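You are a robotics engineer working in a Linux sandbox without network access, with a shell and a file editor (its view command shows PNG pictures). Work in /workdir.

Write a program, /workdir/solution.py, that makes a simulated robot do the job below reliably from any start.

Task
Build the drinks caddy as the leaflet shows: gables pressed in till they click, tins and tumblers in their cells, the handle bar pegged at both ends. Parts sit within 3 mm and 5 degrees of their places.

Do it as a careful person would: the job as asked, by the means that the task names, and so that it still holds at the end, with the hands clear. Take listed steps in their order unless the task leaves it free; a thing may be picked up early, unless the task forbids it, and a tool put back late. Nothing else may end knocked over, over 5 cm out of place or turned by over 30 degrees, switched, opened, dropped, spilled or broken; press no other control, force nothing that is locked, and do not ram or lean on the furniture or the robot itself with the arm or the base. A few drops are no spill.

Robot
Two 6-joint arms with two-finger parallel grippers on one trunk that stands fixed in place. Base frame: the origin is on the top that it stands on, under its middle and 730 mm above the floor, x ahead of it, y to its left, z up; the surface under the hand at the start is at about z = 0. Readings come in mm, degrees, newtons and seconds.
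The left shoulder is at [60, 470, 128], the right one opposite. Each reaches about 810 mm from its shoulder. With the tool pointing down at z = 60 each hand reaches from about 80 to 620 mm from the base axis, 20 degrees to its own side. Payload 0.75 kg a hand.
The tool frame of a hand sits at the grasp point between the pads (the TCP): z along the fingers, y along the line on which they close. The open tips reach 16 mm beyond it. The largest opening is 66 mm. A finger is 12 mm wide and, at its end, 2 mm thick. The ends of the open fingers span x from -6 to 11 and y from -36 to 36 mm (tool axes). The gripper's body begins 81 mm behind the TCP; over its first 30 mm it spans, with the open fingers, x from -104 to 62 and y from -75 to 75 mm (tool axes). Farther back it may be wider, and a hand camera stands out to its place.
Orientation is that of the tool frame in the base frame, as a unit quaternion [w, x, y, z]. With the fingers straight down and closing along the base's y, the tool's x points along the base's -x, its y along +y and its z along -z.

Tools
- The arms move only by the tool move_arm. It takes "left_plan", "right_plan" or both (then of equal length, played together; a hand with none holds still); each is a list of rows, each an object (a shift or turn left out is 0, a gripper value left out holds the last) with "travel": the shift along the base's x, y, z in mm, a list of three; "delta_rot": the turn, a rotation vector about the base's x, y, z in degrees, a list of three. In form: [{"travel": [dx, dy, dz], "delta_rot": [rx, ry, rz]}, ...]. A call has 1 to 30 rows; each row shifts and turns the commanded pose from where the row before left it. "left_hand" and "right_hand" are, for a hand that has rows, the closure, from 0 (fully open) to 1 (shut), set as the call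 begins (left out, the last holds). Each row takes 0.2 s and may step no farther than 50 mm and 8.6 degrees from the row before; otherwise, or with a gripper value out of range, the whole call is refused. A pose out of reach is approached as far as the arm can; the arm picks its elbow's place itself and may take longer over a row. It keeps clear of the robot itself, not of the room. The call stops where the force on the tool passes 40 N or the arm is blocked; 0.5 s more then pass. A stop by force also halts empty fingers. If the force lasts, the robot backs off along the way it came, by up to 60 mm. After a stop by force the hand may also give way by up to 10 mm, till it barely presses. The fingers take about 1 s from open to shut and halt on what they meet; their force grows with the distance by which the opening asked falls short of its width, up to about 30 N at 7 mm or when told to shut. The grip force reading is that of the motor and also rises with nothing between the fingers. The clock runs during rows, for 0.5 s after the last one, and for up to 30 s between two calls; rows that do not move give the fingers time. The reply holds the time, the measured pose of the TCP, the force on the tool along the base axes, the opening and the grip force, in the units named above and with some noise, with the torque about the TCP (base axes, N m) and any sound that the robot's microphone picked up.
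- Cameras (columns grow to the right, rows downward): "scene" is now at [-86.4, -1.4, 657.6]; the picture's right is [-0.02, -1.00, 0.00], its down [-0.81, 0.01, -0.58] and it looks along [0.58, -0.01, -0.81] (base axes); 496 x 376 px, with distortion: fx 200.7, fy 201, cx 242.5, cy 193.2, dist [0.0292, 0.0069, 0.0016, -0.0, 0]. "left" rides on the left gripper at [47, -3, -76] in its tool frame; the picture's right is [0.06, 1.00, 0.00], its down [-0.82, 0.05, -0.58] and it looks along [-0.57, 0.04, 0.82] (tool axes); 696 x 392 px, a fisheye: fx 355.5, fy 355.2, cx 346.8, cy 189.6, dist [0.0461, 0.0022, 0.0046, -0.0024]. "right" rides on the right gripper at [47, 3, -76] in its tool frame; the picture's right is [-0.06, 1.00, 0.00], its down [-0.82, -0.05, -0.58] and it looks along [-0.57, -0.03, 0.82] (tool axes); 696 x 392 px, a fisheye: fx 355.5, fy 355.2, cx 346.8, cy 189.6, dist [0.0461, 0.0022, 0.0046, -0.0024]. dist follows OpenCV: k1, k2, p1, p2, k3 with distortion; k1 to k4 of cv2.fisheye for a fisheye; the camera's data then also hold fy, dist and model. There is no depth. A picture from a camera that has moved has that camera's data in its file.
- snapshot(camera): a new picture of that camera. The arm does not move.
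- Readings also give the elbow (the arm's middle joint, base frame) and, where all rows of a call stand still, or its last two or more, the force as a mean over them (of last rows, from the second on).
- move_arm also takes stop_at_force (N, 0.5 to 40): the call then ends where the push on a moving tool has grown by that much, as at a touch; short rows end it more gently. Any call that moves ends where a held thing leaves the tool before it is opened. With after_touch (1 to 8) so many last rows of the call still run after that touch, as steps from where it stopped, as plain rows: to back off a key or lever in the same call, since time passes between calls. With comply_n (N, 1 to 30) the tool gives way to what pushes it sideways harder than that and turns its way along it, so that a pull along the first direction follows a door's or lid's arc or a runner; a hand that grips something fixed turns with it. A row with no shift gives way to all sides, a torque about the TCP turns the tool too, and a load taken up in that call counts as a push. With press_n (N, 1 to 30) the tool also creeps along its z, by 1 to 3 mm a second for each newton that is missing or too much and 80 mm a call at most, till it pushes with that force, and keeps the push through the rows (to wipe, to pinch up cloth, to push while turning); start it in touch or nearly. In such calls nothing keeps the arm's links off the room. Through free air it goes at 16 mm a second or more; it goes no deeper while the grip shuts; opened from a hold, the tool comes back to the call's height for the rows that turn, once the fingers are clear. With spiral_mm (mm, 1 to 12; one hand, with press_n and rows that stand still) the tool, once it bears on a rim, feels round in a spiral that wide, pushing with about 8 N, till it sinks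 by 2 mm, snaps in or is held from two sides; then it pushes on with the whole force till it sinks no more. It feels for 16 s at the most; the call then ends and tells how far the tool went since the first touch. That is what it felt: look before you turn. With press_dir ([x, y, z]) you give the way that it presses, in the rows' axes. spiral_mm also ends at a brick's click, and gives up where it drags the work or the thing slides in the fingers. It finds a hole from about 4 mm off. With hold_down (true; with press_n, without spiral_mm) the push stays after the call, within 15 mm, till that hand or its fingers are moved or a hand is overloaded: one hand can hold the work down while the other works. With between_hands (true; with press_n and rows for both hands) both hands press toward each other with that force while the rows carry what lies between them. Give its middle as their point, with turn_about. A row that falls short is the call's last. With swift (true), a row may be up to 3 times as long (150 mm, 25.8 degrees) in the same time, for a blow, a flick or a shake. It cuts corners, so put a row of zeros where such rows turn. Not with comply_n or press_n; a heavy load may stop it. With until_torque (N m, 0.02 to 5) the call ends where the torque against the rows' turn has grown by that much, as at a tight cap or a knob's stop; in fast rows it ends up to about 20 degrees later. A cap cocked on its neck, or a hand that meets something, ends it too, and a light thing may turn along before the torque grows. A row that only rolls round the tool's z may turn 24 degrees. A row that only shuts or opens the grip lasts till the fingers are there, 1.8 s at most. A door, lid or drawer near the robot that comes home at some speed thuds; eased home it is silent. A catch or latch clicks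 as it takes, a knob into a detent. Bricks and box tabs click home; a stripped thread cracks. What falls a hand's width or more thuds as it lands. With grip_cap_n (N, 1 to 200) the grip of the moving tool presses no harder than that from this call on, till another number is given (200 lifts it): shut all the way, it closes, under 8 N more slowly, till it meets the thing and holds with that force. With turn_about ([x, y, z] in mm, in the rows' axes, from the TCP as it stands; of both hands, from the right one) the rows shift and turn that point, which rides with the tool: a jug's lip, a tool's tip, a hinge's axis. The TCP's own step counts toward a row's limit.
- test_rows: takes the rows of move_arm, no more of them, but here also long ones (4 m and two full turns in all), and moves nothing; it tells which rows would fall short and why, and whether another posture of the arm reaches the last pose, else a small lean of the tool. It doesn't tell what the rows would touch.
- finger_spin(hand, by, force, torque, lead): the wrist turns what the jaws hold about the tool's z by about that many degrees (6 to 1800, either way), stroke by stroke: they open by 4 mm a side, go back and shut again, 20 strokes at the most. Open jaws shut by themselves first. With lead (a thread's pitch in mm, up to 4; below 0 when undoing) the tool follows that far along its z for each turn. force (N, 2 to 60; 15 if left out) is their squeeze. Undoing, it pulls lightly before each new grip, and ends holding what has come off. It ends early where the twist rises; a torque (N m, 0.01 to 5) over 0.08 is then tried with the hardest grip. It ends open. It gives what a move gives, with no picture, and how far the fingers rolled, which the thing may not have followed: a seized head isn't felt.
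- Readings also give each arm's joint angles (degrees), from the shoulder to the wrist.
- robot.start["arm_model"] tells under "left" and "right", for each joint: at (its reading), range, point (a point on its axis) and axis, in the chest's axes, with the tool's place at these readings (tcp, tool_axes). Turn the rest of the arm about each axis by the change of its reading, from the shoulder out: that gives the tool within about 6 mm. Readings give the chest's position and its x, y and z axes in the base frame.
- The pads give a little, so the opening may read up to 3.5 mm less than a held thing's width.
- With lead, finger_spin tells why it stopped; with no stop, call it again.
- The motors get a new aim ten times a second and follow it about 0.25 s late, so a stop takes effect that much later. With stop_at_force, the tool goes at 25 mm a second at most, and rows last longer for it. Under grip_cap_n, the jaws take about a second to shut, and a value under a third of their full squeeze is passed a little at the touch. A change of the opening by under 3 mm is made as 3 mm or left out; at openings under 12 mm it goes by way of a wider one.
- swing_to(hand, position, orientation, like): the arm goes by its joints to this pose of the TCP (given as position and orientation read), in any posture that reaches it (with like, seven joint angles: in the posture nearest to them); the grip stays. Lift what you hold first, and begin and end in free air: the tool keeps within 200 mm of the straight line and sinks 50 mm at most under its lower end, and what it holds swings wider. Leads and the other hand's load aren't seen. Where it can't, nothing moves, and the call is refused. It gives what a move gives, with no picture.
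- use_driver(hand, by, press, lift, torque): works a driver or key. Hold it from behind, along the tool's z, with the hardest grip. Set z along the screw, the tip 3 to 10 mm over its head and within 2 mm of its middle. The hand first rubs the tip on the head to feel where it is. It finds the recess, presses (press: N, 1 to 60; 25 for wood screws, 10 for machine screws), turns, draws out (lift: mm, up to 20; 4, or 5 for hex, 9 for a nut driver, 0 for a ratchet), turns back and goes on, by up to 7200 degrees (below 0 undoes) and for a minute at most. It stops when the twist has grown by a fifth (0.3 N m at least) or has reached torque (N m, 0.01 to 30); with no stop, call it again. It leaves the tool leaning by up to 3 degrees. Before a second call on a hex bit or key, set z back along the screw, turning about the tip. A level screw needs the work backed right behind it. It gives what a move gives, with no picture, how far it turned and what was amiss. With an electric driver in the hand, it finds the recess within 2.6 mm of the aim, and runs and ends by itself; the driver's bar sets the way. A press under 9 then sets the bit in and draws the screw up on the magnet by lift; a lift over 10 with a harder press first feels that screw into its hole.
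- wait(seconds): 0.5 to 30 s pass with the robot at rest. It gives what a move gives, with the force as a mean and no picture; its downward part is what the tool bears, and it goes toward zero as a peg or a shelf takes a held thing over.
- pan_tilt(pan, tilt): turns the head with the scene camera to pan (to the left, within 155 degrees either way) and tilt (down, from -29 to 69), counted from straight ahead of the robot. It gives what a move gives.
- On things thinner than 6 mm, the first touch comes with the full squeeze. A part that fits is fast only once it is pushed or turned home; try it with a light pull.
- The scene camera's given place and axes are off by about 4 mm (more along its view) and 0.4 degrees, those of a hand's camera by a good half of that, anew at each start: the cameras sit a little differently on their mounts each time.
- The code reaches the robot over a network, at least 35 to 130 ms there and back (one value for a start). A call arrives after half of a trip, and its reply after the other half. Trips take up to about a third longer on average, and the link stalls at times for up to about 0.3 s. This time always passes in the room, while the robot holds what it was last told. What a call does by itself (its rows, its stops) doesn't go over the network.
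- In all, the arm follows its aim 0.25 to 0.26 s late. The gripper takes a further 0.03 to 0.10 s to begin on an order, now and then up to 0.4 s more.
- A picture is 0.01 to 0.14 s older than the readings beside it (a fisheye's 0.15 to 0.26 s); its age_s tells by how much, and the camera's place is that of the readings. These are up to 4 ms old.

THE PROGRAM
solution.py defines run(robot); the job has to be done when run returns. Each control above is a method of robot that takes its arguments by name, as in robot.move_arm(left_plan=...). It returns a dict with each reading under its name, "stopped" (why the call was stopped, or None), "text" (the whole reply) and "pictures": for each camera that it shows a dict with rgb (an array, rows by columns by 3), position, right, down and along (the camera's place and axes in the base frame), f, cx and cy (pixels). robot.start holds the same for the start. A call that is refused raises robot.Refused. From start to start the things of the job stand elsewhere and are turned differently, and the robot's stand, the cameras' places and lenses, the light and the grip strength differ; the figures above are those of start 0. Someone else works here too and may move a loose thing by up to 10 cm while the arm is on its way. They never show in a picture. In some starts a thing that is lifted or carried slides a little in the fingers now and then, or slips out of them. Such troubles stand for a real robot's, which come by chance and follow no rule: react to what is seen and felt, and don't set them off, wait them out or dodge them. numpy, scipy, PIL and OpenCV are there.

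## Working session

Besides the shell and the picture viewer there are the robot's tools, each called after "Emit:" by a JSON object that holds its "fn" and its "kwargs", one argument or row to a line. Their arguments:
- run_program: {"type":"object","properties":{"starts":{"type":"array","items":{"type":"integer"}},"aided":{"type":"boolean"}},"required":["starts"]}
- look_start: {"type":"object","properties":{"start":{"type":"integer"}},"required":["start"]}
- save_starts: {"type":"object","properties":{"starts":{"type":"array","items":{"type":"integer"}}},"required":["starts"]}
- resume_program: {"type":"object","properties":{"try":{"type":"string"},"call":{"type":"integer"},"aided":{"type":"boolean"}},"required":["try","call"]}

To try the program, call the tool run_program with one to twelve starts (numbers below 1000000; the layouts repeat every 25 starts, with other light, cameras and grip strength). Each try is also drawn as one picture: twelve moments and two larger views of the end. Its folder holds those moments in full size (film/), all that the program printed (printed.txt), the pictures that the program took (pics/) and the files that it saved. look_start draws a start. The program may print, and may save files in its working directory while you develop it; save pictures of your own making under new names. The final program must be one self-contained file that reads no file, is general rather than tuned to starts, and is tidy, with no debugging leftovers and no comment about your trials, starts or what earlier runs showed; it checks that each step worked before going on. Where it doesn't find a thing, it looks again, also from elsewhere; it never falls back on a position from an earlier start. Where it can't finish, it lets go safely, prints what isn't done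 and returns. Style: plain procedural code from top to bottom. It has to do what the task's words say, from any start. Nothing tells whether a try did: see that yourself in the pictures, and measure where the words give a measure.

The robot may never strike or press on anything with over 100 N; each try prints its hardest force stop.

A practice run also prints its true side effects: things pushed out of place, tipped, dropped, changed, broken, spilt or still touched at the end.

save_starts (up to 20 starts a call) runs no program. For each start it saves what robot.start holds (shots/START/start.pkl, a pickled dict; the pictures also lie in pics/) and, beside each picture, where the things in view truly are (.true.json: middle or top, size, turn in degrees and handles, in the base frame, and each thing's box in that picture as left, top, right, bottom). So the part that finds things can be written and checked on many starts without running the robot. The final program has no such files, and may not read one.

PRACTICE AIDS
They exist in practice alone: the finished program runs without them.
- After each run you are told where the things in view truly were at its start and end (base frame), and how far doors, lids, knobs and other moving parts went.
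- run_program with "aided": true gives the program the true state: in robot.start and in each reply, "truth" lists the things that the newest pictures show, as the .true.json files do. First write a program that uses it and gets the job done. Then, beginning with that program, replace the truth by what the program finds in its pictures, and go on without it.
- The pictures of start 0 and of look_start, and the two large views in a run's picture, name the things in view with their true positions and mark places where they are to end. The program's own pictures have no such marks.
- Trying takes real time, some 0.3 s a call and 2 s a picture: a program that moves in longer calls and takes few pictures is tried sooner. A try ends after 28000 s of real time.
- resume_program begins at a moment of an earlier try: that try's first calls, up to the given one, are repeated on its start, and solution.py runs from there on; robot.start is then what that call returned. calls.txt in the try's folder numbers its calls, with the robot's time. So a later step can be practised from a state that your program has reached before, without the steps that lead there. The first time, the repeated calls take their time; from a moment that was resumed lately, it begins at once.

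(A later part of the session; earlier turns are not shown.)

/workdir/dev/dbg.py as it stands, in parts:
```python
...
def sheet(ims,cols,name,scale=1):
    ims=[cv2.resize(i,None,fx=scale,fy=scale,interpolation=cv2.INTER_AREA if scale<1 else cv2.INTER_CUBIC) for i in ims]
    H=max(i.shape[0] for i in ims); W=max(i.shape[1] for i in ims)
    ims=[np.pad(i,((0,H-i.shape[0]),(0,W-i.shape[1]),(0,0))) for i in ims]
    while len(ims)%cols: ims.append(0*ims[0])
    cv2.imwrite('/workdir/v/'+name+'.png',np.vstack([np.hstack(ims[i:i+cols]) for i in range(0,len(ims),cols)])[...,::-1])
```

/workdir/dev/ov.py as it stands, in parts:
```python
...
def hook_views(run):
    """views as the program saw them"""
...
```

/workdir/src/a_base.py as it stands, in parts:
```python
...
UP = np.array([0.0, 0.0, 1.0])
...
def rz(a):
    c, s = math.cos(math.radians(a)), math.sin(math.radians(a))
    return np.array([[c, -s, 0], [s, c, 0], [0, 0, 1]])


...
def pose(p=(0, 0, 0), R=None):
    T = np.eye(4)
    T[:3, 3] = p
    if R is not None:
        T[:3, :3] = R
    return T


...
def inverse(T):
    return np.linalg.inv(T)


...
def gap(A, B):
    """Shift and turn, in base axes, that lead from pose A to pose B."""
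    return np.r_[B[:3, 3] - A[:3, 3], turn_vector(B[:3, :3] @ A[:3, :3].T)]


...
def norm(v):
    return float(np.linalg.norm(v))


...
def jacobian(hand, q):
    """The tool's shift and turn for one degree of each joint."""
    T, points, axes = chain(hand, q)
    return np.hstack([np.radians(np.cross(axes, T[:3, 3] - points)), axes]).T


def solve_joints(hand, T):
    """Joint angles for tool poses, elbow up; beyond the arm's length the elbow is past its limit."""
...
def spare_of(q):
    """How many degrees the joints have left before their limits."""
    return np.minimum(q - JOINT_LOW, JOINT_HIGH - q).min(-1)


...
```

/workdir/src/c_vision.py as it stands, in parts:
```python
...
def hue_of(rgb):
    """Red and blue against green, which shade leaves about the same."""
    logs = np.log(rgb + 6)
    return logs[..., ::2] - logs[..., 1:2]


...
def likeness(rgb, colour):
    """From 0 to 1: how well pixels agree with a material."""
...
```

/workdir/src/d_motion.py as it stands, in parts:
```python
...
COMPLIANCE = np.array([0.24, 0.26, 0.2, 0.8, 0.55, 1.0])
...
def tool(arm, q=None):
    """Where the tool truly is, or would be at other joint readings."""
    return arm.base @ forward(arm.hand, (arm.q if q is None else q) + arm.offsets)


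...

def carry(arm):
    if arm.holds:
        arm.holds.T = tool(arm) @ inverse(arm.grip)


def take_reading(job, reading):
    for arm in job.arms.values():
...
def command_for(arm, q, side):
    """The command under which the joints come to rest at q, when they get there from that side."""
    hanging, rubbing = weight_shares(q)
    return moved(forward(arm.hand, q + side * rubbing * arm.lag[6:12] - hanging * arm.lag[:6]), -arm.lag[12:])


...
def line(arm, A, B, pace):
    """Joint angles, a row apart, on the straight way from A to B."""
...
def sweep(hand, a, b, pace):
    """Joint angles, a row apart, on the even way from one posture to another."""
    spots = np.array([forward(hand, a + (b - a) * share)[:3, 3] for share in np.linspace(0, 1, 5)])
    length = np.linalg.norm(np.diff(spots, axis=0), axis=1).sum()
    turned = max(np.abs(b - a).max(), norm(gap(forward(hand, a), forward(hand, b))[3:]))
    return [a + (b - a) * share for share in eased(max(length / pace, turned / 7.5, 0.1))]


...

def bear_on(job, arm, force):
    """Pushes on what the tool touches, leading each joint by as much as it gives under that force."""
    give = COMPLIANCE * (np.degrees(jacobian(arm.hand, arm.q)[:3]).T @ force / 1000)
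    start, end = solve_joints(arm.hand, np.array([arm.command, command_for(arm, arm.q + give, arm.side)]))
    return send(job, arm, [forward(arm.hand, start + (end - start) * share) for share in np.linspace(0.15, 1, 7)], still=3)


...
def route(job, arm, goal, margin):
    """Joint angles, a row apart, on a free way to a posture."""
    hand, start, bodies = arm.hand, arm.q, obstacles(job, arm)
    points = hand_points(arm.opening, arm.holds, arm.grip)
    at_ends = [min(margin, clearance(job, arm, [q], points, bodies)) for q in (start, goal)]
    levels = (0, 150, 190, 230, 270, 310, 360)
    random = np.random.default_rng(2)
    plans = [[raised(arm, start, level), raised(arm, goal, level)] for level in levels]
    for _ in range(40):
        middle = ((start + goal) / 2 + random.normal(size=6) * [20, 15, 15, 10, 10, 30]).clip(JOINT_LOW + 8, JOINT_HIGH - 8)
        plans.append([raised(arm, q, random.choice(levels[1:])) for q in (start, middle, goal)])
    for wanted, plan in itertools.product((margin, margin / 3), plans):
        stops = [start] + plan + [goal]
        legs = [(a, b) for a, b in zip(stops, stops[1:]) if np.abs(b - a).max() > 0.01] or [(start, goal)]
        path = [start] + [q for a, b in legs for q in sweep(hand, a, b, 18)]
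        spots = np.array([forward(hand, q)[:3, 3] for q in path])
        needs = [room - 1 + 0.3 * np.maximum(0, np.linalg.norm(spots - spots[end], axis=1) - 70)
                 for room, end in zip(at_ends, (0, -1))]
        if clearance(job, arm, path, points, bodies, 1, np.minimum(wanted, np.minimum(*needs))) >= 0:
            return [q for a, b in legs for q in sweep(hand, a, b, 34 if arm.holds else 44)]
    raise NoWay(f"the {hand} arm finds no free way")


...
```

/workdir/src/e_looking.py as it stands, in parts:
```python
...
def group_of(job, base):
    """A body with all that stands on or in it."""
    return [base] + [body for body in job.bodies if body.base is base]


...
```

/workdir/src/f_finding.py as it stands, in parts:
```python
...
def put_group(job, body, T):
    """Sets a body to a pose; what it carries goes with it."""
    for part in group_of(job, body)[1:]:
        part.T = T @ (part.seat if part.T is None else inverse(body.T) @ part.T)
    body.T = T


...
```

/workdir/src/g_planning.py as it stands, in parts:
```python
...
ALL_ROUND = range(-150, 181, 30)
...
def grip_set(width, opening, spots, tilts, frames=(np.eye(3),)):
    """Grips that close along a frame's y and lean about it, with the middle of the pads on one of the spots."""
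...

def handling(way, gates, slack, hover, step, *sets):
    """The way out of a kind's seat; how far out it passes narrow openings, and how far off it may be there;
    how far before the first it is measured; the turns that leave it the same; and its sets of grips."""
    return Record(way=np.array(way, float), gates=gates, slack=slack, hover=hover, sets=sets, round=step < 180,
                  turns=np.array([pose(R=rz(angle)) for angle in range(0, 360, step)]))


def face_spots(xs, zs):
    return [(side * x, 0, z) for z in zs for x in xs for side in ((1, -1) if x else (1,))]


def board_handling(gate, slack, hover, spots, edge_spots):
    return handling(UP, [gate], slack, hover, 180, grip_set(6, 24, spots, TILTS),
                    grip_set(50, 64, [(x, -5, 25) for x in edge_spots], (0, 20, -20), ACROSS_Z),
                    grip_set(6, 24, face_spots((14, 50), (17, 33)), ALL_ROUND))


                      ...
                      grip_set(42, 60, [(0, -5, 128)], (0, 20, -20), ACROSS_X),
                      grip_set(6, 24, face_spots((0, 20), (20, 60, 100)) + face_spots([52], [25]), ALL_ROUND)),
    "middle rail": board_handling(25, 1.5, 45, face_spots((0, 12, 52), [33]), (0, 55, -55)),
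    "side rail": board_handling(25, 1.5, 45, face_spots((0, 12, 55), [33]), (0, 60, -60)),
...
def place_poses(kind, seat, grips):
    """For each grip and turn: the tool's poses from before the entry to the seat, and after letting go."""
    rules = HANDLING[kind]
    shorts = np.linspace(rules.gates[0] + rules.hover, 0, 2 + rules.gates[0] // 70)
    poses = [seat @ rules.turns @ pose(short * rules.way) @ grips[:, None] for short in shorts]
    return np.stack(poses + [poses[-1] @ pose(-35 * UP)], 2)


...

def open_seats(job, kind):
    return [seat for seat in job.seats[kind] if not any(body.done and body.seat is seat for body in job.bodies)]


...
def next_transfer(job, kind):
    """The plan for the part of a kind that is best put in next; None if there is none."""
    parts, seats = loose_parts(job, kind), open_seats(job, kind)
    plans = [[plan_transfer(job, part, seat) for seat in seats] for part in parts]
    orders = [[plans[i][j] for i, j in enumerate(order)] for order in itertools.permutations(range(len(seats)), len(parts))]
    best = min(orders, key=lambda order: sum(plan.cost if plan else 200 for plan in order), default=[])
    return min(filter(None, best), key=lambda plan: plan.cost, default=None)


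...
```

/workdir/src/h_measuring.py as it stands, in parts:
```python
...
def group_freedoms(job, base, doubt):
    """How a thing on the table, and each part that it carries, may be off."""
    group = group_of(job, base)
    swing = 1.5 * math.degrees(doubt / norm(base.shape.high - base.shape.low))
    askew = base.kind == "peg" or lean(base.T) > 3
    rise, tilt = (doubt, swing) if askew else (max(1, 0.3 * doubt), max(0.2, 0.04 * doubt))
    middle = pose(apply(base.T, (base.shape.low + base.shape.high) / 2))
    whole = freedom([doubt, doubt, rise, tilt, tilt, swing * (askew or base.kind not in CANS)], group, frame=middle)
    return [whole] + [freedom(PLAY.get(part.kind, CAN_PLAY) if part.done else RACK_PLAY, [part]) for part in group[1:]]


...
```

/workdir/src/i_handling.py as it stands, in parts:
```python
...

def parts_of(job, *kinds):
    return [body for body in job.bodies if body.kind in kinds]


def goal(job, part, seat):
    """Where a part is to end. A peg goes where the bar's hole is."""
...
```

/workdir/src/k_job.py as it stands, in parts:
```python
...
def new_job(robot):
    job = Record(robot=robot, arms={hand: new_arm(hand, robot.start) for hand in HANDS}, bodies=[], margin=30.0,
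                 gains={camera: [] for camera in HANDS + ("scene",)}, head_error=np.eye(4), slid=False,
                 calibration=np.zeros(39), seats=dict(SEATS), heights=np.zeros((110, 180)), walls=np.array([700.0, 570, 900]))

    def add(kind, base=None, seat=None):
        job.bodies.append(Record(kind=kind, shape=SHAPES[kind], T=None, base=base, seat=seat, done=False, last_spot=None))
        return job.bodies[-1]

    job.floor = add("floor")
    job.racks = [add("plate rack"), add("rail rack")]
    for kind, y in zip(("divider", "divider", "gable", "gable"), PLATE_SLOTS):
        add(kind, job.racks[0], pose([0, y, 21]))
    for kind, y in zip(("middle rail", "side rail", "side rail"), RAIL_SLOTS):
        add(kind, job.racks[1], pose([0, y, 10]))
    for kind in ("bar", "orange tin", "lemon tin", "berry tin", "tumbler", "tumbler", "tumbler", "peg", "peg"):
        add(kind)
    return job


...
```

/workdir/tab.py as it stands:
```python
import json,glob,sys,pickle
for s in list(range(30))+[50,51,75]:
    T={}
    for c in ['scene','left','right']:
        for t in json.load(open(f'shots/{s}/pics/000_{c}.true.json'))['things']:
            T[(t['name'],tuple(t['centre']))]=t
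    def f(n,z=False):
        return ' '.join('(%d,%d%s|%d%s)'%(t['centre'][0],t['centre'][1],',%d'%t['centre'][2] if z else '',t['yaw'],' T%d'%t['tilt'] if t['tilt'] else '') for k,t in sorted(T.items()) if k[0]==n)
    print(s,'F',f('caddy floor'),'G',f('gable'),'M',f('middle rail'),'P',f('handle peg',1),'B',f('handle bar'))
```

```bash
cd /workdir && cat dev/ov.py dev/dbg.py dev/fs.py dev/jq.py; python tab.py | head -30; ls runs | tail -8; du -sh runs
```

```text
import sys; sys.path.insert(0,'/workdir/dev')
from dbg import *
exec(source())
def draw(view,bodies,scale=2,col=(0,255,255)):
    im=cv2.resize(view.rgb.clip(0,255).astype(np.uint8),None,fx=scale,fy=scale,interpolation=cv2.INTER_CUBIC)
    eye=view.T[:3,3]
    for b in bodies:
        s=b.shape; p=apply(b.T,s.marks); r=unit(p-eye); f1=((s.one@b.T[:3,:3].T)*r).sum(1)<0; f2=((s.two@b.T[:3,:3].T)*r).sum(1)<0
        ok=np.where((s.one*s.two).sum(1)>.9,f1!=f2,f1|f2)
        d=cast(bodies,eye,r)[0]; ok&=d>np.linalg.norm(p-eye,axis=1)-1
        for u in project(view,p[ok]):
            if abs(u).max()<3000: cv2.circle(im,tuple(int(c) for c in np.round(((u+.5)*scale-.5)*16)),14,col,-1,cv2.LINE_AA,4)
    return im[::-1,::-1].copy() if view.fisheye else im
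import json
KIND={'caddy floor':'floor','handle bar':'bar','handle peg':'peg','orange powder tin':'orange tin','lemon powder tin':'lemon tin','berry powder tin':'berry tin','steel tumbler':'tumbler'}
def from_truth(things,racks=True):
    out=[]; seen=set()
    for t in things:
        k=KIND.get(t['name'],t['name']); c=np.array(t['centre'],float)
        if k not in SHAPES or (k,tuple(c)) in seen: continue
        seen.add((k,tuple(c)))
        R=rz(t['yaw']+(90 if k in('divider','gable') else 0)); s=SHAPES[k]
        b=new_body(k,pose(c-R@((s.low+s.high)/2),R)); b.tilt=t['tilt']; out.append(b)
    if racks:
        m=[b for b in out if b.kind=='middle rail']; sr=[b for b in out if b.kind=='side rail']
        if m and sr:
            T=m[0].T.copy(); T[2,3]=0
            if apply(inverse(T),sr[0].T[:3,3])[1]>0: T=T@pose(R=rz(180))
            out.append(new_body('rail rack',T))
        d=sorted([b for b in out if b.kind=='divider'],key=lambda b:b.T[1,3])
        if len(d)==2:
            T=d[0].T.copy(); T[2,3]=0
            if T[1,1]<0: T=T@pose(R=rz(180))
            out.append(new_body('plate rack',T@pose([0,67.5,0])))
    return out
def shot(s):
    S=pickle.load(open(f'/workdir/shots/{s}/start.pkl','rb')); th=[]
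    for c in ['scene','left','right']: th+=json.load(open(f'/workdir/shots/{s}/pics/000_{c}.true.json'))['things']
    return S,from_truth(th)
SHOTS=list(range(30))+list(range(50,55))+list(range(75,80))
def show(view,res,scale=2,gain=1.3):
    im=cv2.resize((view.rgb*gain).clip(0,255).astype(np.uint8),None,fx=scale,fy=scale,interpolation=cv2.INTER_CUBIC)
    for m in res.marks:
        if m.view is view:
            for u,h in zip(project(view,m.points),m.hits):
                cv2.circle(im,tuple(int(c) for c in np.round(((u+.5)*scale-.5)*16)),14,(0,255,255) if h else (255,0,255),-1,cv2.LINE_AA,4)
    return im[::-1,::-1].copy() if view.fisheye else im
CAL={'left':([0.73,-0.07,-0.14,-1.58,0.9,0.03],[-0.39,-1.07,0.51,-0.34,0.1,0.08]),'right':([-0.69,-0.21,0.12,1.51,-0.07,-2.66],[-1.1,0.49,-0.14,-0.3,0.04,0.04])}
def log_views(run,cal=CAL):
    L=load(run); out=[]; tag=''
    for n,k,r in L:
        if n=='note': tag=k.get('tag','')
        if 'left_position' in r: last=r
        if n=='snapshot':
            h=k['camera']; P=r['pictures'][h]; Ts={g:forward(g,read_joints(g,last)+cal[g][0]) for g in HANDS}; scr=[]
            for g in HANDS: scr+=gripper_bodies(Ts[g],last[g+'_grip_width'])[:2 if g==h else 3]
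            T=given_pose(P) if h=='scene' else Ts[h]@inverse(forward(h,read_joints(h,last)))@given_pose(P)@twist(np.array(cal[h][1]))
            v=new_view(h,P,T,scr); v.tag=tag; v.tools=Ts; out.append(v)
    return out
def hook_views(run):
    """views as the program saw them"""
    L=load(run); out=[]
    for i,(n,k,r) in enumerate(L):
        if n=='note' and 'screens' in k:
            h,P=list(L[i-1][2]['pictures'].items())[0]; scr=[]
            for g in HANDS: scr+=arm_bodies(Record(hand=g,q=k['qs'][g],offsets=0,base=k.get('bases',{}).get(g,np.eye(4)),opening=k['op'][g]))[:2 if g==h else 9]
            v=new_view(h,P,k['T'],scr); v.raw=P; v.rgb=v.rgb*(k['gain'] if np.ndim(k['gain']) else 1); v.k=k; v.who=k['who']; v.call=sum(1 for x in L[1:i] if x[0]!='note'); out.append(v)
    return out
def top_view(v,z=0,res=3,xr=(-250,850),yr=(-800,900)):
    x,y=np.meshgrid(np.arange(xr[1],xr[0],-res),np.arange(yr[1],yr[0],-res),indexing='ij'); u=project(v,np.stack([x,y,0*x+z],-1))
    im=(sample(v.rgb,u)*in_picture(v,u)[...,None]).clip(0,255).astype(np.uint8)
    for a in range(-200,xr[1],100): im[int((xr[1]-a)/res),::3]=255
    for a in range(yr[0]//100*100+100,yr[1],100): im[::3 if a else 1,int((yr[1]-a)/res)]=255
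    return im
def truth_job(s):
    S,B=shot(s); job=new_job(Record(start=S)); B=list(B)
    for b in job.bodies:
        if b.base is None:
            m=[x for x in B if x.kind==b.kind]
            if m: b.T=m[0].T; B=[x for x in B if x is not m[0]]
    for b in job.bodies:
        if b.base is not None: b.T=b.base.T@b.seat
    scr=[b for a in job.arms.values() for b in arm_bodies(a)]
    v=new_view('scene',S['pictures']['scene'],given_pose(S['pictures']['scene']),scr+[new_body('post',np.eye(4),POST)]); g=table_gains(v,placed_bodies(job)); v.rgb*=1 if g is None else g
    map_room(job,[v]); job.walls=np.array([750,max(590,job.walls[1]),900]); job.view=v; job.margin=15
    return job
def cp(f):
    j=pickle.load(open('/workdir/runs/'+f+'.pkl','rb'))
    for b in j.bodies: b.shape=SHAPES[b.kind]
    return j
import pickle,time,sys,os
import numpy as np, cv2
np.set_printoptions(suppress=True,linewidth=200,precision=2)
class Log:
    def __init__(s,robot):
        s.r=robot; s.f=open('log.pkl','wb'); s.start=robot.start; s.Refused=robot.Refused; s.n=0
        s.put('start',{},robot.start)
    def put(s,n,k,r):
        r=dict(r); r['pictures']={c:dict(p,rgb=cv2.imencode('.png',p['rgb'],[cv2.IMWRITE_PNG_COMPRESSION,1])[1]) for c,p in r.get('pictures',{}).items()}
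        pickle.dump((n,k,r),s.f); s.f.flush()
    def note(s,**k): s.put('note',k,{})
    def __getattr__(s,n):
        def f(**k):
            r=getattr(s.r,n)(**k); s.put(n,k,r); s.n+=1
            return r
        return f
def load(run):
    f=open(f'{run}/log.pkl','rb'); out=[]
    while True:
        try: n,k,r=pickle.load(f)
        except (EOFError,pickle.UnpicklingError): return out
        for p in r['pictures'].values(): p['rgb']=cv2.imdecode(p['rgb'],1)
        out.append((n,k,r))
def source(parts=None):
    d='/workdir/src/'
    return ''.join(open(d+f).read() for f in sorted(os.listdir(d)) if f.endswith('.py') and (parts is None or f[0] in parts))
def sheet(ims,cols,name,scale=1):
    ims=[cv2.resize(i,None,fx=scale,fy=scale,interpolation=cv2.INTER_AREA if scale<1 else cv2.INTER_CUBIC) for i in ims]
    H=max(i.shape[0] for i in ims); W=max(i.shape[1] for i in ims)
    ims=[np.pad(i,((0,H-i.shape[0]),(0,W-i.shape[1]),(0,0))) for i in ims]
    while len(ims)%cols: ims.append(0*ims[0])
    cv2.imwrite('/workdir/v/'+name+'.png',np.vstack([np.hstack(ims[i:i+cols]) for i in range(0,len(ims),cols)])[...,::-1])
import sys,glob,cv2,numpy as np
sys.path.insert(0,'/workdir/dev'); from dbg import sheet
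run=glob.glob('/workdir/runs/'+sys.argv[1]+'*')[0]; ims=[]
sc=0.5
for n in sys.argv[2:]:
    if n.startswith('s'): sc=float(n[1:]); continue
    for f in sorted(glob.glob(run+'/fits/%03d_*'%int(n.split('.')[0]))):
        if '.' in n and f.split('/')[-1].split('_')[1]!=n.split('.')[1]: continue
        im=cv2.imread(f)[...,::-1].copy(); cv2.putText(im,f.split('/')[-1][:-4],(10,40),0,1.2,(255,255,0),2); ims.append(im)
sheet(ims,2 if sc>0.4 and len(ims)>1 else min(3,len(ims)),'fs',sc)
import sys; sys.path.insert(0,'/workdir/dev')
from dbg import *
import glob
L=[x for x in load(glob.glob('/workdir/runs/'+sys.argv[1]+'*')[0]) if x[0]!='note']; h=sys.argv[2]
for i in range(int(sys.argv[3]),int(sys.argv[4])+1):
    n,k,r=L[i]
    if h+'_position' in r: print(i,n,len(k.get(h+'_plan',[])),r[h+'_position'],np.array(r[h+'_joint angles'])[[0,1,3,4,5,6]],r[h+'_force'],r[h+'_grip_width'],r.get('heard',''),r['stopped'] or '')
0 F (196,36|177) G (156,330|-99) M (245,-211|-92) P (270,-195,18|-3 T90) (315,-269,26|-180) B (425,-28|-117)
1 F (256,7|-158) G (246,326|-102) M (216,-260|-92) P (265,-292,40|88) (381,-292,26|34) B (452,-31|-99)
2 F (283,25|-92) G (338,403|-96) M (292,-236|-93) P (340,-268,40|87) (372,-210,26|-68) B (407,47|-89)
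3 F (261,191|-124) G (272,550|-67) M (243,-73|-79) P (310,-116,40|-130 T3) (395,-49,26|154) B (457,204|102)
4 F (259,29|92) G (262,369|-109) M (259,-217|-69) P (261,-150,18|9 T90) (289,-206,40|167 T5) B (415,70|-70)
5 F (263,2|1) G (128,329|-66) M (299,-272|-97) P (305,-403,26|176) (352,-249,40|83) B (418,-42|-95)
6 F (232,62|-164) G (272,416|-95) M (206,-187|-58) P (261,-213,40|9 T3) (261,-128,26|-9) B (436,51|-96)
7 F (194,34|171) G (237,348|-115) M (274,-274|-95) P (308,-206,18|170 T90) (329,-334,40|-66 T3) B (460,6|-76)
8 F (242,28|-12) G (229,318|-89) M (209,-242|-89) P (260,-271,40|91) (282,-208,26|36) B (403,16|-89)
9 F (218,201|40) G (251,521|-88 T3) M (220,-83|-88) P (253,-27,18|155 T90) (323,-189,26|180) B (403,199|-95)
10 F (261,24|-84) G (224,328|-116) M (279,-279|-92) P (329,-310,40|88) (351,-245,26|164) B (445,-12|-66)
11 F (178,-13|-103) G (242,306|-115) M (285,-286|-55 T4) P (310,-232,40|125) (311,-284,33|66 T33) B (410,18|-139)
12 F (317,87|-1) G (265,398|-88) M (188,-164|-92) P (240,-78,18|89 T90) (393,-231,26|157) B (488,68|94)
13 F (235,75|-107) G (309,418|-106) M (215,-197|-77) P (236,-170,18|-169 T90) (269,-128,18|-136 T90) B (434,72|97)
14 F (239,158|-177) G (268,423|-94) M (209,-182|-85) P (231,-117,18|180 T90) (245,-223,40|-1 T5) B (404,68|-96)
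15 F (224,24|-4) G (284,332|-110) M (238,-242|-74) P (278,-199,40|106) (295,-257,40|106) B (485,25|-86)
16 F (231,72|178) G (260,370|-95) M (204,-170|-96) P (245,-228,40|7 T3) (271,-175,40|173 T3) B (422,115|-97)
17 F (222,101|139) G (256,415|-85) M (237,-210|-89) P (305,-149,18|96 T114) (324,-214,27|-78 T53) B (459,119|-80)
18 F (285,-4|-105) G (148,334|-82) M (300,-304|-79) P (361,-225,26|-160) (410,-381,26|9) B (466,-4|71)
19 F (223,91|-117) G (282,439|-113) M (241,-218|-64) P (299,-223,40|116) (375,-21,26|157) B (429,72|-99)
20 F (222,67|96) G (259,381|-74) M (208,-230|-58) P (266,-229,40|122) (330,-129,26|-30) B (475,58|82)
21 F (247,-10|-97) G (185,347|-65) M (297,-281|-84) P (327,-255,40|-146 T3) (359,-215,13|86 T102) B (470,10|-106)
22 F (284,-22|-83) G (240,285|-79) M (257,-274|-80 T5) P (287,-312,33|83 T34) (303,-236,40|100) B (423,15|-94)
23 F (271,31|-74) G (249,354|-91) M (228,-264|-106) P (303,-262,26|71) (389,-280,26|-70) B (453,49|-80)
24 F (260,-1|-10) G (207,301|-81) M (304,-261|-82) P (338,-277,39|-162 T6) (349,-224,40|98) B (464,14|-90)
25 F (196,36|177) G (156,330|-99) M (245,-211|-92) P (270,-195,18|-3 T90) (315,-269,26|-180) B (425,-28|-117)
26 F (256,7|-158) G (246,326|-102) M (216,-260|-92) P (265,-292,40|88) (381,-292,26|34) B (452,-31|-99)
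27 F (283,25|-92) G (338,403|-96) M (292,-236|-93) P (340,-268,40|87) (372,-210,26|-68) B (407,47|-89)
28 F (261,191|-124) G (272,550|-67) M (243,-73|-79) P (310,-116,40|-130 T3) (395,-49,26|154) B (457,204|102)
29 F (259,29|92) G (262,369|-109) M (259,-217|-69) P (261,-150,18|9 T90) (289,-206,40|167 T5) B (415,70|-70)
017_start5
018_start5
019_start5
020_start5
021_start25
021_start26
021_start40
021_start44
791M	runs
```

View /workdir/start0/pics/000_scene.png

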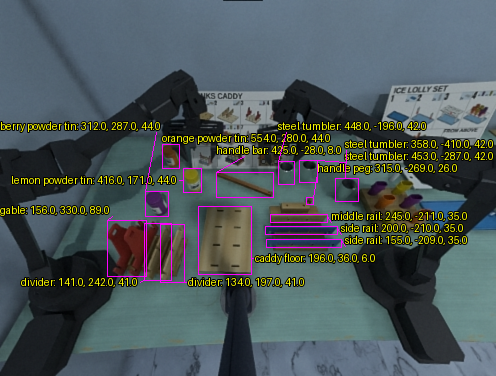

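```bash
cd /workdir && export OMP_NUM_THREADS=1 OPENBLAS_NUM_THREADS=1; grep -n -E "bear|KEY|  at -1.5|====" runs/021_start40/log.txt | cut -c1-150 | sed -e 's/  */ /g' | tail -32; grep -n -E "bear|KEY|  at -1.5|====" runs/021_start44/log.txt | cut -c1-150 | sed -e 's/  */ /g' | tail -22
```

```text
186:[141 273] KEY left joints allow a turn about the tool's z of [190.0, -150.0]
187:[142 275] KEY left joints allow a turn about the tool's z of [190.0, -150.0]
188:[143 276] KEY left joints allow a turn about the tool's z of [190.0, -150.0]
189:[144 278] KEY left joints allow a turn about the tool's z of [190.0, -150.0]
190:[145 280] KEY left joints allow a turn about the tool's z of [190.0, -150.0]
192:[146 282] KEY left joints allow a turn about the tool's z of [190.0, -150.0]
193:[147 285] KEY right joints allow a turn about the tool's z of [170.0, -170.0]
194:[148 291] KEY left joints allow a turn about the tool's z of [220.0, -120.0]
195:[149 296] KEY right joints allow a turn about the tool's z of [80.0, -270.0]
198:[152 298] KEY left joints allow a turn about the tool's z of [220.0, -120.0]
202:[155 299] KEY left joints allow a turn about the tool's z of [220.0, -120.0]
204:[156 300] KEY left joints allow a turn about the tool's z of [220.0, -120.0]
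206:[157 302] KEY left joints allow a turn about the tool's z of [220.0, -120.0]
208:[158 304] KEY left joints allow a turn about the tool's z of [220.0, -120.0]
209:[158 304] at -1.5 [ 0.1 -0.1 1.7 -0.1 -0.1 0. ] [ 3.2 -19.2 3.7]
210:[159 306] KEY left joints allow a turn about the tool's z of [220.0, -120.0]
211:[159 306] bear [-0. -0. -6.] [-0.9 0.8 1.8 -0.1 -0. 0. ] [-0.6 5.2 -2.9]
212:[160 309] KEY left joints allow a turn about the tool's z of [220.0, -120.0]
213:[160 309] bear [ -0. -0. -12.] [-1.8 1.6 1.5 -0.1 0.1 -0. ] [-0.1 0.1 1.2]
214:[161 311] KEY left joints allow a turn about the tool's z of [220.0, -120.0]
215:[161 311] bear [ -0. -0. -18.] [-2. 2.1 1.3 -0.2 0. -0. ] [ 2.5 -14.7 16.3]
216:[162 314] KEY left joints allow a turn about the tool's z of [220.0, -120.0]
217:[162 314] bear [ -0. -0. -24.] [-3.2 3.7 1.3 -0. 0.2 -0. ] [-0.9 8.8 11.1]
218:[163 317] KEY left joints allow a turn about the tool's z of [220.0, -120.0]
219:[163 317] bear [ -0. -0. -30.] [-2.8 3.8 1. -0.3 0.1 -0. ] [ 4.5 -16.3 26.5]
220:[164 319] KEY left joints allow a turn about the tool's z of [220.0, -120.0]
221:[164 319] bear [0. 0. 0.] [-3.5 3.4 3.4 -0.5 0.2 -0.1] [-1.7 4.6 -5.7]
224:[167 322] KEY left joints allow a turn about the tool's z of [220.0, -120.0]
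225:[168 324] KEY left joints allow a turn about the tool's z of [220.0, -120.0]
229:[169 324] ==== middle rail
230:[170 331] KEY right joints allow a turn about the tool's z of [210.0, -130.0]
234: P('====',kind); put_in(job,kind)
264:[198 389] bear [ -0. -0. -12.] [ 1.5 -0.8 0.5 -0.2 -0.4 0.1] [ 0.2 -4.2 22.3]
265:[199 391] KEY left joints allow a turn about the tool's z of [220.0, -120.0]
266:[199 391] bear [ -0. -0. -18.] [ 1.7 -0.9 0.4 -0.4 -0.6 0.1] [ 1.9 -10.7 30.6]
267:[200 394] KEY left joints allow a turn about the tool's z of [220.0, -120.0]
268:[200 394] bear [ -0. -0. -24.] [ 2.1 -0.9 -1.4 -0.4 -0.8 0.1] [ 0.7 -1. 29.6]
269:[201 397] KEY left joints allow a turn about the tool's z of [220.0, -120.0]
270:[201 397] bear [ -0. -0. -30.] [ 2.1 -0.6 -4.8 -0.4 -0.8 0.1] [ 0.7 -3.5 31.4]
271:[202 399] KEY left joints allow a turn about the tool's z of [220.0, -120.0]
272:[202 399] bear [0. 0. 0.] [ 2.2 -0.6 -4.9 -0.4 -0.9 0.1] [-0.3 1.3 5.7]
275:[205 401] KEY left joints allow a turn about the tool's z of [220.0, -120.0]
276:[206 403] KEY left joints allow a turn about the tool's z of [220.0, -120.0]
280:[207 403] ==== middle rail
281:[208 409] KEY left joints allow a turn about the tool's z of [170.0, -170.0]
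282:[209 414] KEY right joints allow a turn about the tool's z of [200.0, -140.0]
284:[211 417] KEY right joints allow a turn about the tool's z of [230.0, -110.0]
287:[213 418] KEY right joints allow a turn about the tool's z of [230.0, -110.0]
288:[214 420] KEY right joints allow a turn about the tool's z of [230.0, -110.0]
289:[215 422] KEY right joints allow a turn about the tool's z of [230.0, -110.0]
290:[216 424] KEY right joints allow a turn about the tool's z of [230.0, -110.0]
291:[217 425] KEY right joints allow a turn about the tool's z of [230.0, -110.0]
293:[218 427] KEY right joints allow a turn about the tool's z of [230.0, -110.0]
309: P('====',kind); put_in(job,kind)
```

```bash
cd /workdir && export OMP_NUM_THREADS=1 OPENBLAS_NUM_THREADS=1; sed -i 's/k.startswith((.left.,.right.,.chest.,.head pan.))/k.startswith(("left","right","chest","head pan")) or "joints allow" in k/' dev/hook.py; grep -n "startswith" dev/hook.py; for r in 021_start40 021_start44 021_start25; do echo $r; grep -E "bear|heard|  at -1.5" runs/$r/log.txt | cut -c1-150 | sed -e 's/  */ /g' | tail -18; done; python dev/jq.py 021_start40 left 156 164
```

```text
26:        if not (k.startswith(("left","right","chest","head pan")) or "joints allow" in k or k in ('t','stopped','text','pictures')): P('KEY',k,r[k])
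021_start40
[67 133] at -1.5 [ 0.4 0.1 0.5 -0.1 0.1 0.3] [ 1.8 -3.2 10.4]
[97 194] at -1.5 [-1.1 0.1 0.9 0. 0.3 0. ] [ 0.1 -1.4 10.6]
[125 241] KEY heard snap
[125 241] at -1.5 [-0.6 0.6 0.5 -0. -0. 0.1] [ 3.8 -2.7 11.8]
[126 243] bear [-0. -0. -6.] [-0.4 0.5 0.5 -0.1 -0.2 0.2] [ 1.2 -2.8 12.9]
[127 246] bear [ -0. -0. -12.] [-0.2 0.5 0.4 -0.2 -0.3 0.2] [ 3. -5.9 20.2]
[128 249] bear [ -0. -0. -18.] [ 0. 0.3 -0.7 -0.3 -0.5 0.2] [-0.4 -1.4 20.5]
[129 251] bear [ -0. -0. -24.] [ 0.3 0. -2.7 -0.4 -0.6 0.4] [ 4.6 -7.9 27.9]
[130 254] bear [ -0. -0. -30.] [-0.7 0.1 -6.4 -0.5 -0.6 0.4] [ 3.7 -7. 28.4]
[131 256] bear [0. 0. 0.] [-0.9 -0.1 -6.5 -0.5 -0.5 0.3] [0.2 0.8 4.6]
[158 304] at -1.5 [ 0.1 -0.1 1.7 -0.1 -0.1 0. ] [ 3.2 -19.2 3.7]
[159 306] bear [-0. -0. -6.] [-0.9 0.8 1.8 -0.1 -0. 0. ] [-0.6 5.2 -2.9]
[160 309] bear [ -0. -0. -12.] [-1.8 1.6 1.5 -0.1 0.1 -0. ] [-0.1 0.1 1.2]
[161 311] bear [ -0. -0. -18.] [-2. 2.1 1.3 -0.2 0. -0. ] [ 2.5 -14.7 16.3]
[162 314] bear [ -0. -0. -24.] [-3.2 3.7 1.3 -0. 0.2 -0. ] [-0.9 8.8 11.1]
[163 317] bear [ -0. -0. -30.] [-2.8 3.8 1. -0.3 0.1 -0. ] [ 4.5 -16.3 26.5]
[164 319] bear [0. 0. 0.] [-3.5 3.4 3.4 -0.5 0.2 -0.1] [-1.7 4.6 -5.7]
021_start44
[67 136] at -1.5 [ 0.7 -0. -0.2 -0.1 -0.2 -0.1] [ 0.7 -2.4 5.8]
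[131 268] at -1.5 [-0.8 0.2 -0.3 0.2 0.2 0. ] [ 1. -2.5 10.8]
[160 315] at -1.5 [ 0.6 -0.4 1.6 -0. -0.1 -0.1] [ 0.8 -2.4 12.6]
[161 318] KEY heard snap
[161 318] bear [-0. -0. -6.] [ 0.5 -0.4 0.6 -0.1 -0.2 -0.1] [-0.6 1.4 7.1]
[162 320] bear [ -0. -0. -12.] [ 0.6 -0.4 0.6 -0.1 -0.3 -0.1] [-1.1 2.7 15.3]
[163 323] bear [ -0. -0. -18.] [ 0.6 -0.5 0.6 -0.2 -0.3 -0.1] [ 0.4 -2.7 27.3]
[164 326] bear [ -0. -0. -24.] [ 0.9 -0.4 0. -0.2 -0.4 -0. ] [ 4.5 -7.2 31. ]
[165 328] bear [ -0. -0. -30.] [ 0.9 -0.4 -2.4 -0.3 -0.6 -0. ] [ 3.1 -3.4 29.8]
[166 331] bear [0. 0. 0.] [ 1. -0.6 -2.5 -0.4 -0.6 0. ] [ 1.1 -1.5 6.5]
[196 384] at -1.5 [ 1.1 -1.1 1.4 -0.3 -0.2 0.1] [ 0.7 -2.6 9.7]
[197 386] KEY heard snap
[197 386] bear [-0. -0. -6.] [ 1.4 -0.7 0.5 -0.2 -0.3 0.1] [ 0.8 -2. 14.2]
[198 389] bear [ -0. -0. -12.] [ 1.5 -0.8 0.5 -0.2 -0.4 0.1] [ 0.2 -4.2 22.3]
[199 391] bear [ -0. -0. -18.] [ 1.7 -0.9 0.4 -0.4 -0.6 0.1] [ 1.9 -10.7 30.6]
[200 394] bear [ -0. -0. -24.] [ 2.1 -0.9 -1.4 -0.4 -0.8 0.1] [ 0.7 -1. 29.6]
[201 397] bear [ -0. -0. -30.] [ 2.1 -0.6 -4.8 -0.4 -0.8 0.1] [ 0.7 -3.5 31.4]
[202 399] bear [0. 0. 0.] [ 2.2 -0.6 -4.9 -0.4 -0.9 0.1] [-0.3 1.3 5.7]
021_start25
156 move_arm 2 [159.5, -65.8, 122.7] [79.2 43.1 43.9  0.7 93.9 47.9] [3.6, -16.2, 3.6] 5.0  
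157 move_arm 6 [159.3, -65.4, 115.4] [79.2 42.9 45.6  0.7 92.4 47.9] [3.9, -20.6, 2.5] 5.0  
158 move_arm 5 [159.5, -66.0, 112.9] [79.2 42.6 46.6  0.7 91.4 47.9] [3.2, -19.2, 3.7] 5.0  
159 move_arm 10 [159.3, -64.5, 113.0] [79.2 42.2 47.3  0.8 91.1 47.9] [-0.6, 5.2, -2.9] 5.0  
160 move_arm 10 [159.0, -63.6, 112.8] [79.2 42.1 47.6  0.9 91.  47.8] [-0.1, 0.1, 1.2] 5.0  
161 move_arm 10 [159.1, -62.9, 112.5] [79.2 41.7 48.3  0.8 90.6 47.8] [2.5, -14.7, 16.3] 5.0  
162 move_arm 10 [159.0, -61.4, 112.5] [79.1 41.5 48.7  0.9 90.7 47.7] [-0.9, 8.8, 11.1] 5.0  
163 move_arm 10 [159.5, -60.9, 112.2] [79.  41.1 49.4  1.  90.  47.6] [4.5, -16.3, 26.5] 5.0  
164 move_arm 10 [159.0, -60.7, 114.7] [79.  41.  49.2  1.2 90.3 47.5] [-1.7, 4.6, -5.7] 5.0  
```

```bash
cd /workdir && python - <<'EOF'
import re
def sub(f,a,b,n=1):
    s=open('src/'+f).read(); assert s.count(a)>=1,(f,a); open('src/'+f,'w').write(s.replace(a,b) if n==0 else s.replace(a,b,n))
# sounds
sub('d_motion.py','''        carry(arm)
    return reading


def weight_shares''','''        carry(arm)
    job.clicks += str(reading.get("heard")).count("snap")
    return reading


def weight_shares''')
sub('d_motion.py','''def bear_on(job, arm, force):
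    """Pushes on what the tool touches, leading each joint by as much as it gives under that force."""
    give = COMPLIANCE * (np.degrees(jacobian(arm.hand, arm.q)[:3]).T @ force / 1000)
    start, end = solve_joints(arm.hand, np.array([arm.command, command_for(arm, arm.q + give, arm.side)]))
''','''def bear_on(job, arm, q, force):
    """Pushes on what the tool touches in a posture, leading each joint by as much as it gives under that force."""
    give = COMPLIANCE * (np.degrees(jacobian(arm.hand, q)[:3]).T @ force / 1000)
    start, end = solve_joints(arm.hand, np.array([arm.command, command_for(arm, q + give, arm.side)]))
''')
# routes
sub('d_motion.py','''    for wanted, plan in itertools.product((margin, margin / 3), plans):
        stops = [start] + plan + [goal]
        legs = [(a, b) for a, b in zip(stops, stops[1:]) if np.abs(b - a).max() > 0.01] or [(start, goal)]
        path = [start] + [q for a, b in legs for q in sweep(hand, a, b, 18)]
''','''
    def rows(stops, pace):
        path = [start]
        for number, (a, b) in enumerate(zip(stops, stops[1:])):
            if np.abs(b - a).max() > 0.01:
                upright = number in (0, len(stops) - 2) and min(spare_of(a), spare_of(b)) > 1
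                path += line(arm, tool(arm, a), tool(arm, b), pace) if upright else sweep(hand, a, b, pace)
        return path

    for wanted, plan in itertools.product((margin, margin / 3), plans):
        try:
            path = rows([start, *plan, goal], 18)
        except NoWay:
            continue
''')
sub('d_motion.py','''            return [q for a, b in legs for q in sweep(hand, a, b, 34 if arm.holds else 44)]''','''            return rows([start, *plan, goal], 34 if arm.holds else 44)''')
# planning
sub('g_planning.py','''def handling(way, gates, slack, hover, step, *sets):
    """The way out of a kind's seat; how far out it passes narrow openings, and how far off it may be there;
    how far before the first it is measured; the turns that leave it the same; and its sets of grips."""
    return Record(way=np.array(way, float), gates=gates, slack=slack, hover=hover, sets=sets, round=step < 180,
                  turns=np.array([pose(R=rz(angle)) for angle in range(0, 360, step)]))
''','''def handling(way, gates, slack, hover, step, *sets, skew=0, retreat=45):
    """The way out of a kind's seat; how far out it passes narrow openings, and how far off it may be there;
    how far before the first it is measured; the turns that leave it the same; its sets of grips;
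    the turn with which it is brought there; and how far the fingers draw back from it."""
    return Record(way=np.array(way, float), gates=gates, slack=slack, hover=hover, sets=sets, round=step < 180,
                  turns=np.array([pose(R=rz(angle)) for angle in range(0, 360, step)]), retreat=retreat,
                  arrival=pose((gates[0] + hover) * np.array(way), rz(skew)))
''')
sub('g_planning.py','''def board_handling(gate, slack, hover, spots, edge_spots):''','''def board_handling(gate, slack, hover, spots, edge_spots, skew=0):''')
sub('g_planning.py','''grip_set(6, 24, face_spots((14, 50), (17, 33)), ALL_ROUND))''','''grip_set(6, 24, face_spots((14, 50), (17, 33)), ALL_ROUND), skew=skew)''')
sub('g_planning.py','''face_spots([52], [25]), ALL_ROUND)),''','''face_spots([52], [25]), ALL_ROUND), retreat=75),''')
sub('g_planning.py','''(0, 55, -55)),''','''(0, 55, -55), skew=33),''')
sub('g_planning.py','''    poses = [seat @ rules.turns @ pose(short * rules.way) @ grips[:, None] for short in shorts]
    return np.stack(poses + [poses[-1] @ pose(-35 * UP)], 2)''','''    poses = [seat @ rules.turns @ T @ grips[:, None] for T in [rules.arrival] + [pose(short * rules.way) for short in shorts]]
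    return np.stack(poses + [poses[-1] @ pose(-rules.retreat * UP)], 2)''')
sub('g_planning.py','''if not any(body.done and body.seat is seat for body in job.bodies)]''','''
            if not any(body.done and body.kind == kind and norm(gap(body.seat, seat)[:3]) < 20 for body in job.bodies)]''')
sub('g_planning.py','job.seats[kind] \n','job.seats[kind]\n')
sub('g_planning.py','''    return min(filter(None, best), key=lambda plan: plan.cost, default=None)''','''    if kind == "peg" and len(seats) > 1:
        outer = np.sign(parts_of(job, "bar")[0].seat[0, 3])
        best = [plan for row in ([best] + plans) for plan in row if plan and plan.seat[0, 3] * outer >= 0][:1]
    return min(filter(None, best), key=lambda plan: plan.cost, default=None)''')
sub('i_handling.py','''def parts_of(job, *kinds):
    return [body for body in job.bodies if body.kind in kinds]


''','')
sub('g_planning.py','''def open_seats(job, kind):''','''def parts_of(job, *kinds):
    return [body for body in job.bodies if body.kind in kinds]


def open_seats(job, kind):''')
# measuring
sub('h_measuring.py','''    """How a thing on the table, and each part that it carries, may be off."""
    group = group_of(job, base)
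''','''    """How a thing on the table, and each part that it carries, may be off. The parts start from their seats."""
    group = group_of(job, base)
    put_group(job, base, base.T)
''')
sub('f_finding.py','''        part.T = T @ (part.seat if part.T is None else inverse(body.T) @ part.T)''','''        part.T = T @ part.seat''')
sub('k_job.py','slid=False,','slid=False, clicks=0,')
EOF
grep -n "35 \* UP\|bear_on" src/*.py
```

```text
src/d_motion.py:176:def bear_on(job, arm, q, force):
src/i_handling.py:43:    go(job, arm, tool(arm) @ pose(-35 * UP), 10, free=False, still=2)
src/i_handling.py:115:        reading = bear_on(job, arm, -force * UP)
src/i_handling.py:118:    bear_on(job, arm, 0 * UP)
```

```bash
cd /workdir && export OMP_NUM_THREADS=1 OPENBLAS_NUM_THREADS=1; cat > dev/pg1.py <<'EOF'
from ov import *
ims=[]
for run in ('021_start26','021_start40','021_start44'):
    V=[v for v in hook_views('/workdir/runs/'+run) if v.who=='look_from' and 42<v.call<50]
    print(run,[(v.call,v.camera) for v in V])
    for v in V[:2]: ims.append((v.rgb*1.2).clip(0,255).astype(np.uint8)[::-1,::-1].copy())
sheet(ims,2,'pg',1)
EOF
cd dev && python pg1.py
```

```text
021_start26 [(44, 'right'), (46, 'right'), (48, 'left')]
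021_start40 [(44, 'right'), (46, 'right'), (48, 'left')]
021_start44 [(44, 'right'), (46, 'right'), (48, 'left')]
```

View /workdir/v/pg.png

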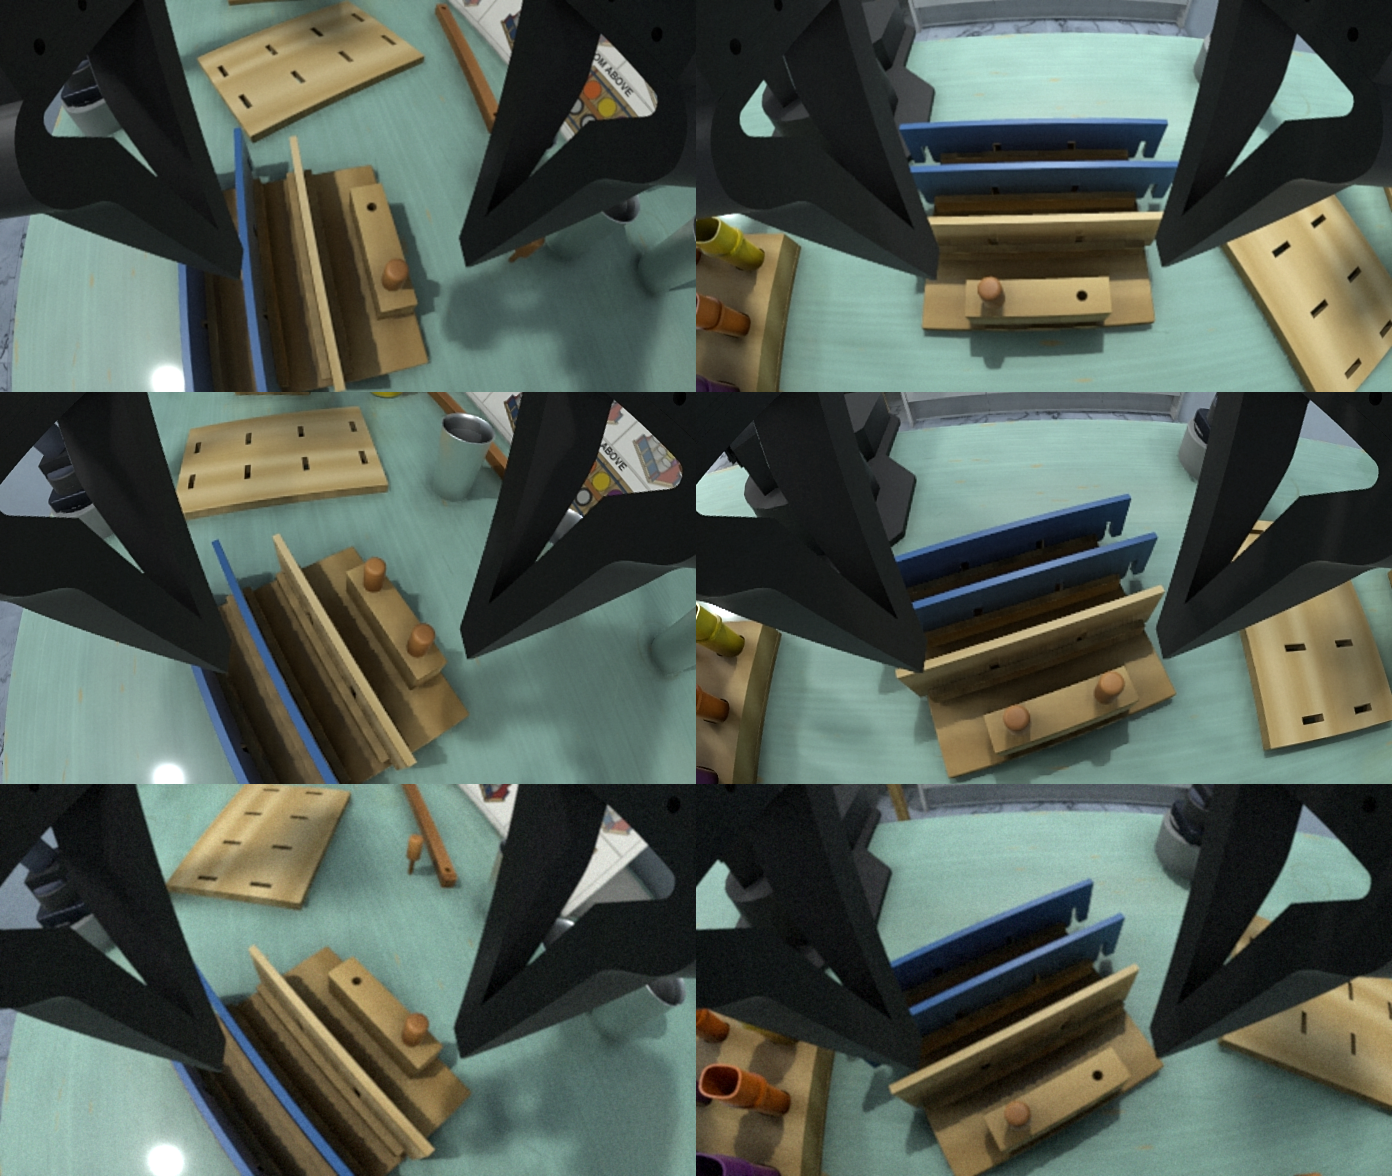

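```bash
cd /workdir && export OMP_NUM_THREADS=1 OPENBLAS_NUM_THREADS=1; cat > dev/pg1.py <<'EOF'
from ov import *
ims=[]
for run in ('021_start26','021_start40','021_start44'):
    V=[v for v in hook_views('/workdir/runs/'+run) if v.who=='look_from' and 42<v.call<47]
    for v in V[:2]:
        rgb=cv2.GaussianBlur(v.rgb.astype(np.float32),(0,0),1); h=hue_of(rgb)
        a=likeness(rgb,'brown'); b=((h[...,0]+0.6*h[...,1]+0.2)/0.4).clip(0,1)
        ims+=[np.dstack([a*255]*3).astype(np.uint8)[::-1,::-1],np.dstack([b*255]*3).astype(np.uint8)[::-1,::-1]]
    v=V[0]; rgb=cv2.blur(v.rgb,(3,3))[::-1,::-1]; h=hue_of(rgb)
    pts={'021_start26':[(394,268),(394,282),(380,232),(400,340),(335,260),(320,240),(470,60)],'021_start40':[(420,241),(421,256),(395,210),(440,310),(350,230),(330,215)],'021_start44':[(414,236),(416,252),(380,210),(440,300),(330,230),(413,70),(430,55)]}[run]
    print(run,[(h[y,x].round(2).tolist(),int(rgb[y,x,1])) for x,y in pts])
sheet(ims,4,'pg',0.55)
EOF
cd dev && python pg1.py | sed -e 's/\([0-9]\.[0-9][0-9]\)[0-9]*/\1/g'
```

```text
021_start26 [([0.31, -0.46], 82), ([0.33, -0.57], 56), ([0.15, -0.40], 107), ([0.18, -0.43], 88), ([0.20, -0.46], 26), ([0.12, -0.40], 30), ([0.34, -0.49], 73)]
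021_start40 [([0.33, -0.49], 80), ([0.34, -0.60], 62), ([0.17, -0.43], 94), ([0.18, -0.49], 80), ([0.23, -0.38], 27), ([0.17, -0.46], 27)]
021_start44 [([0.33, -0.46], 91), ([0.34, -0.62], 65), ([0.15, -0.43], 114), ([0.20, -0.46], 88), ([0.14, -0.40], 44), ([0.31, -0.57], 69), ([0.28, -0.46], 79)]
```

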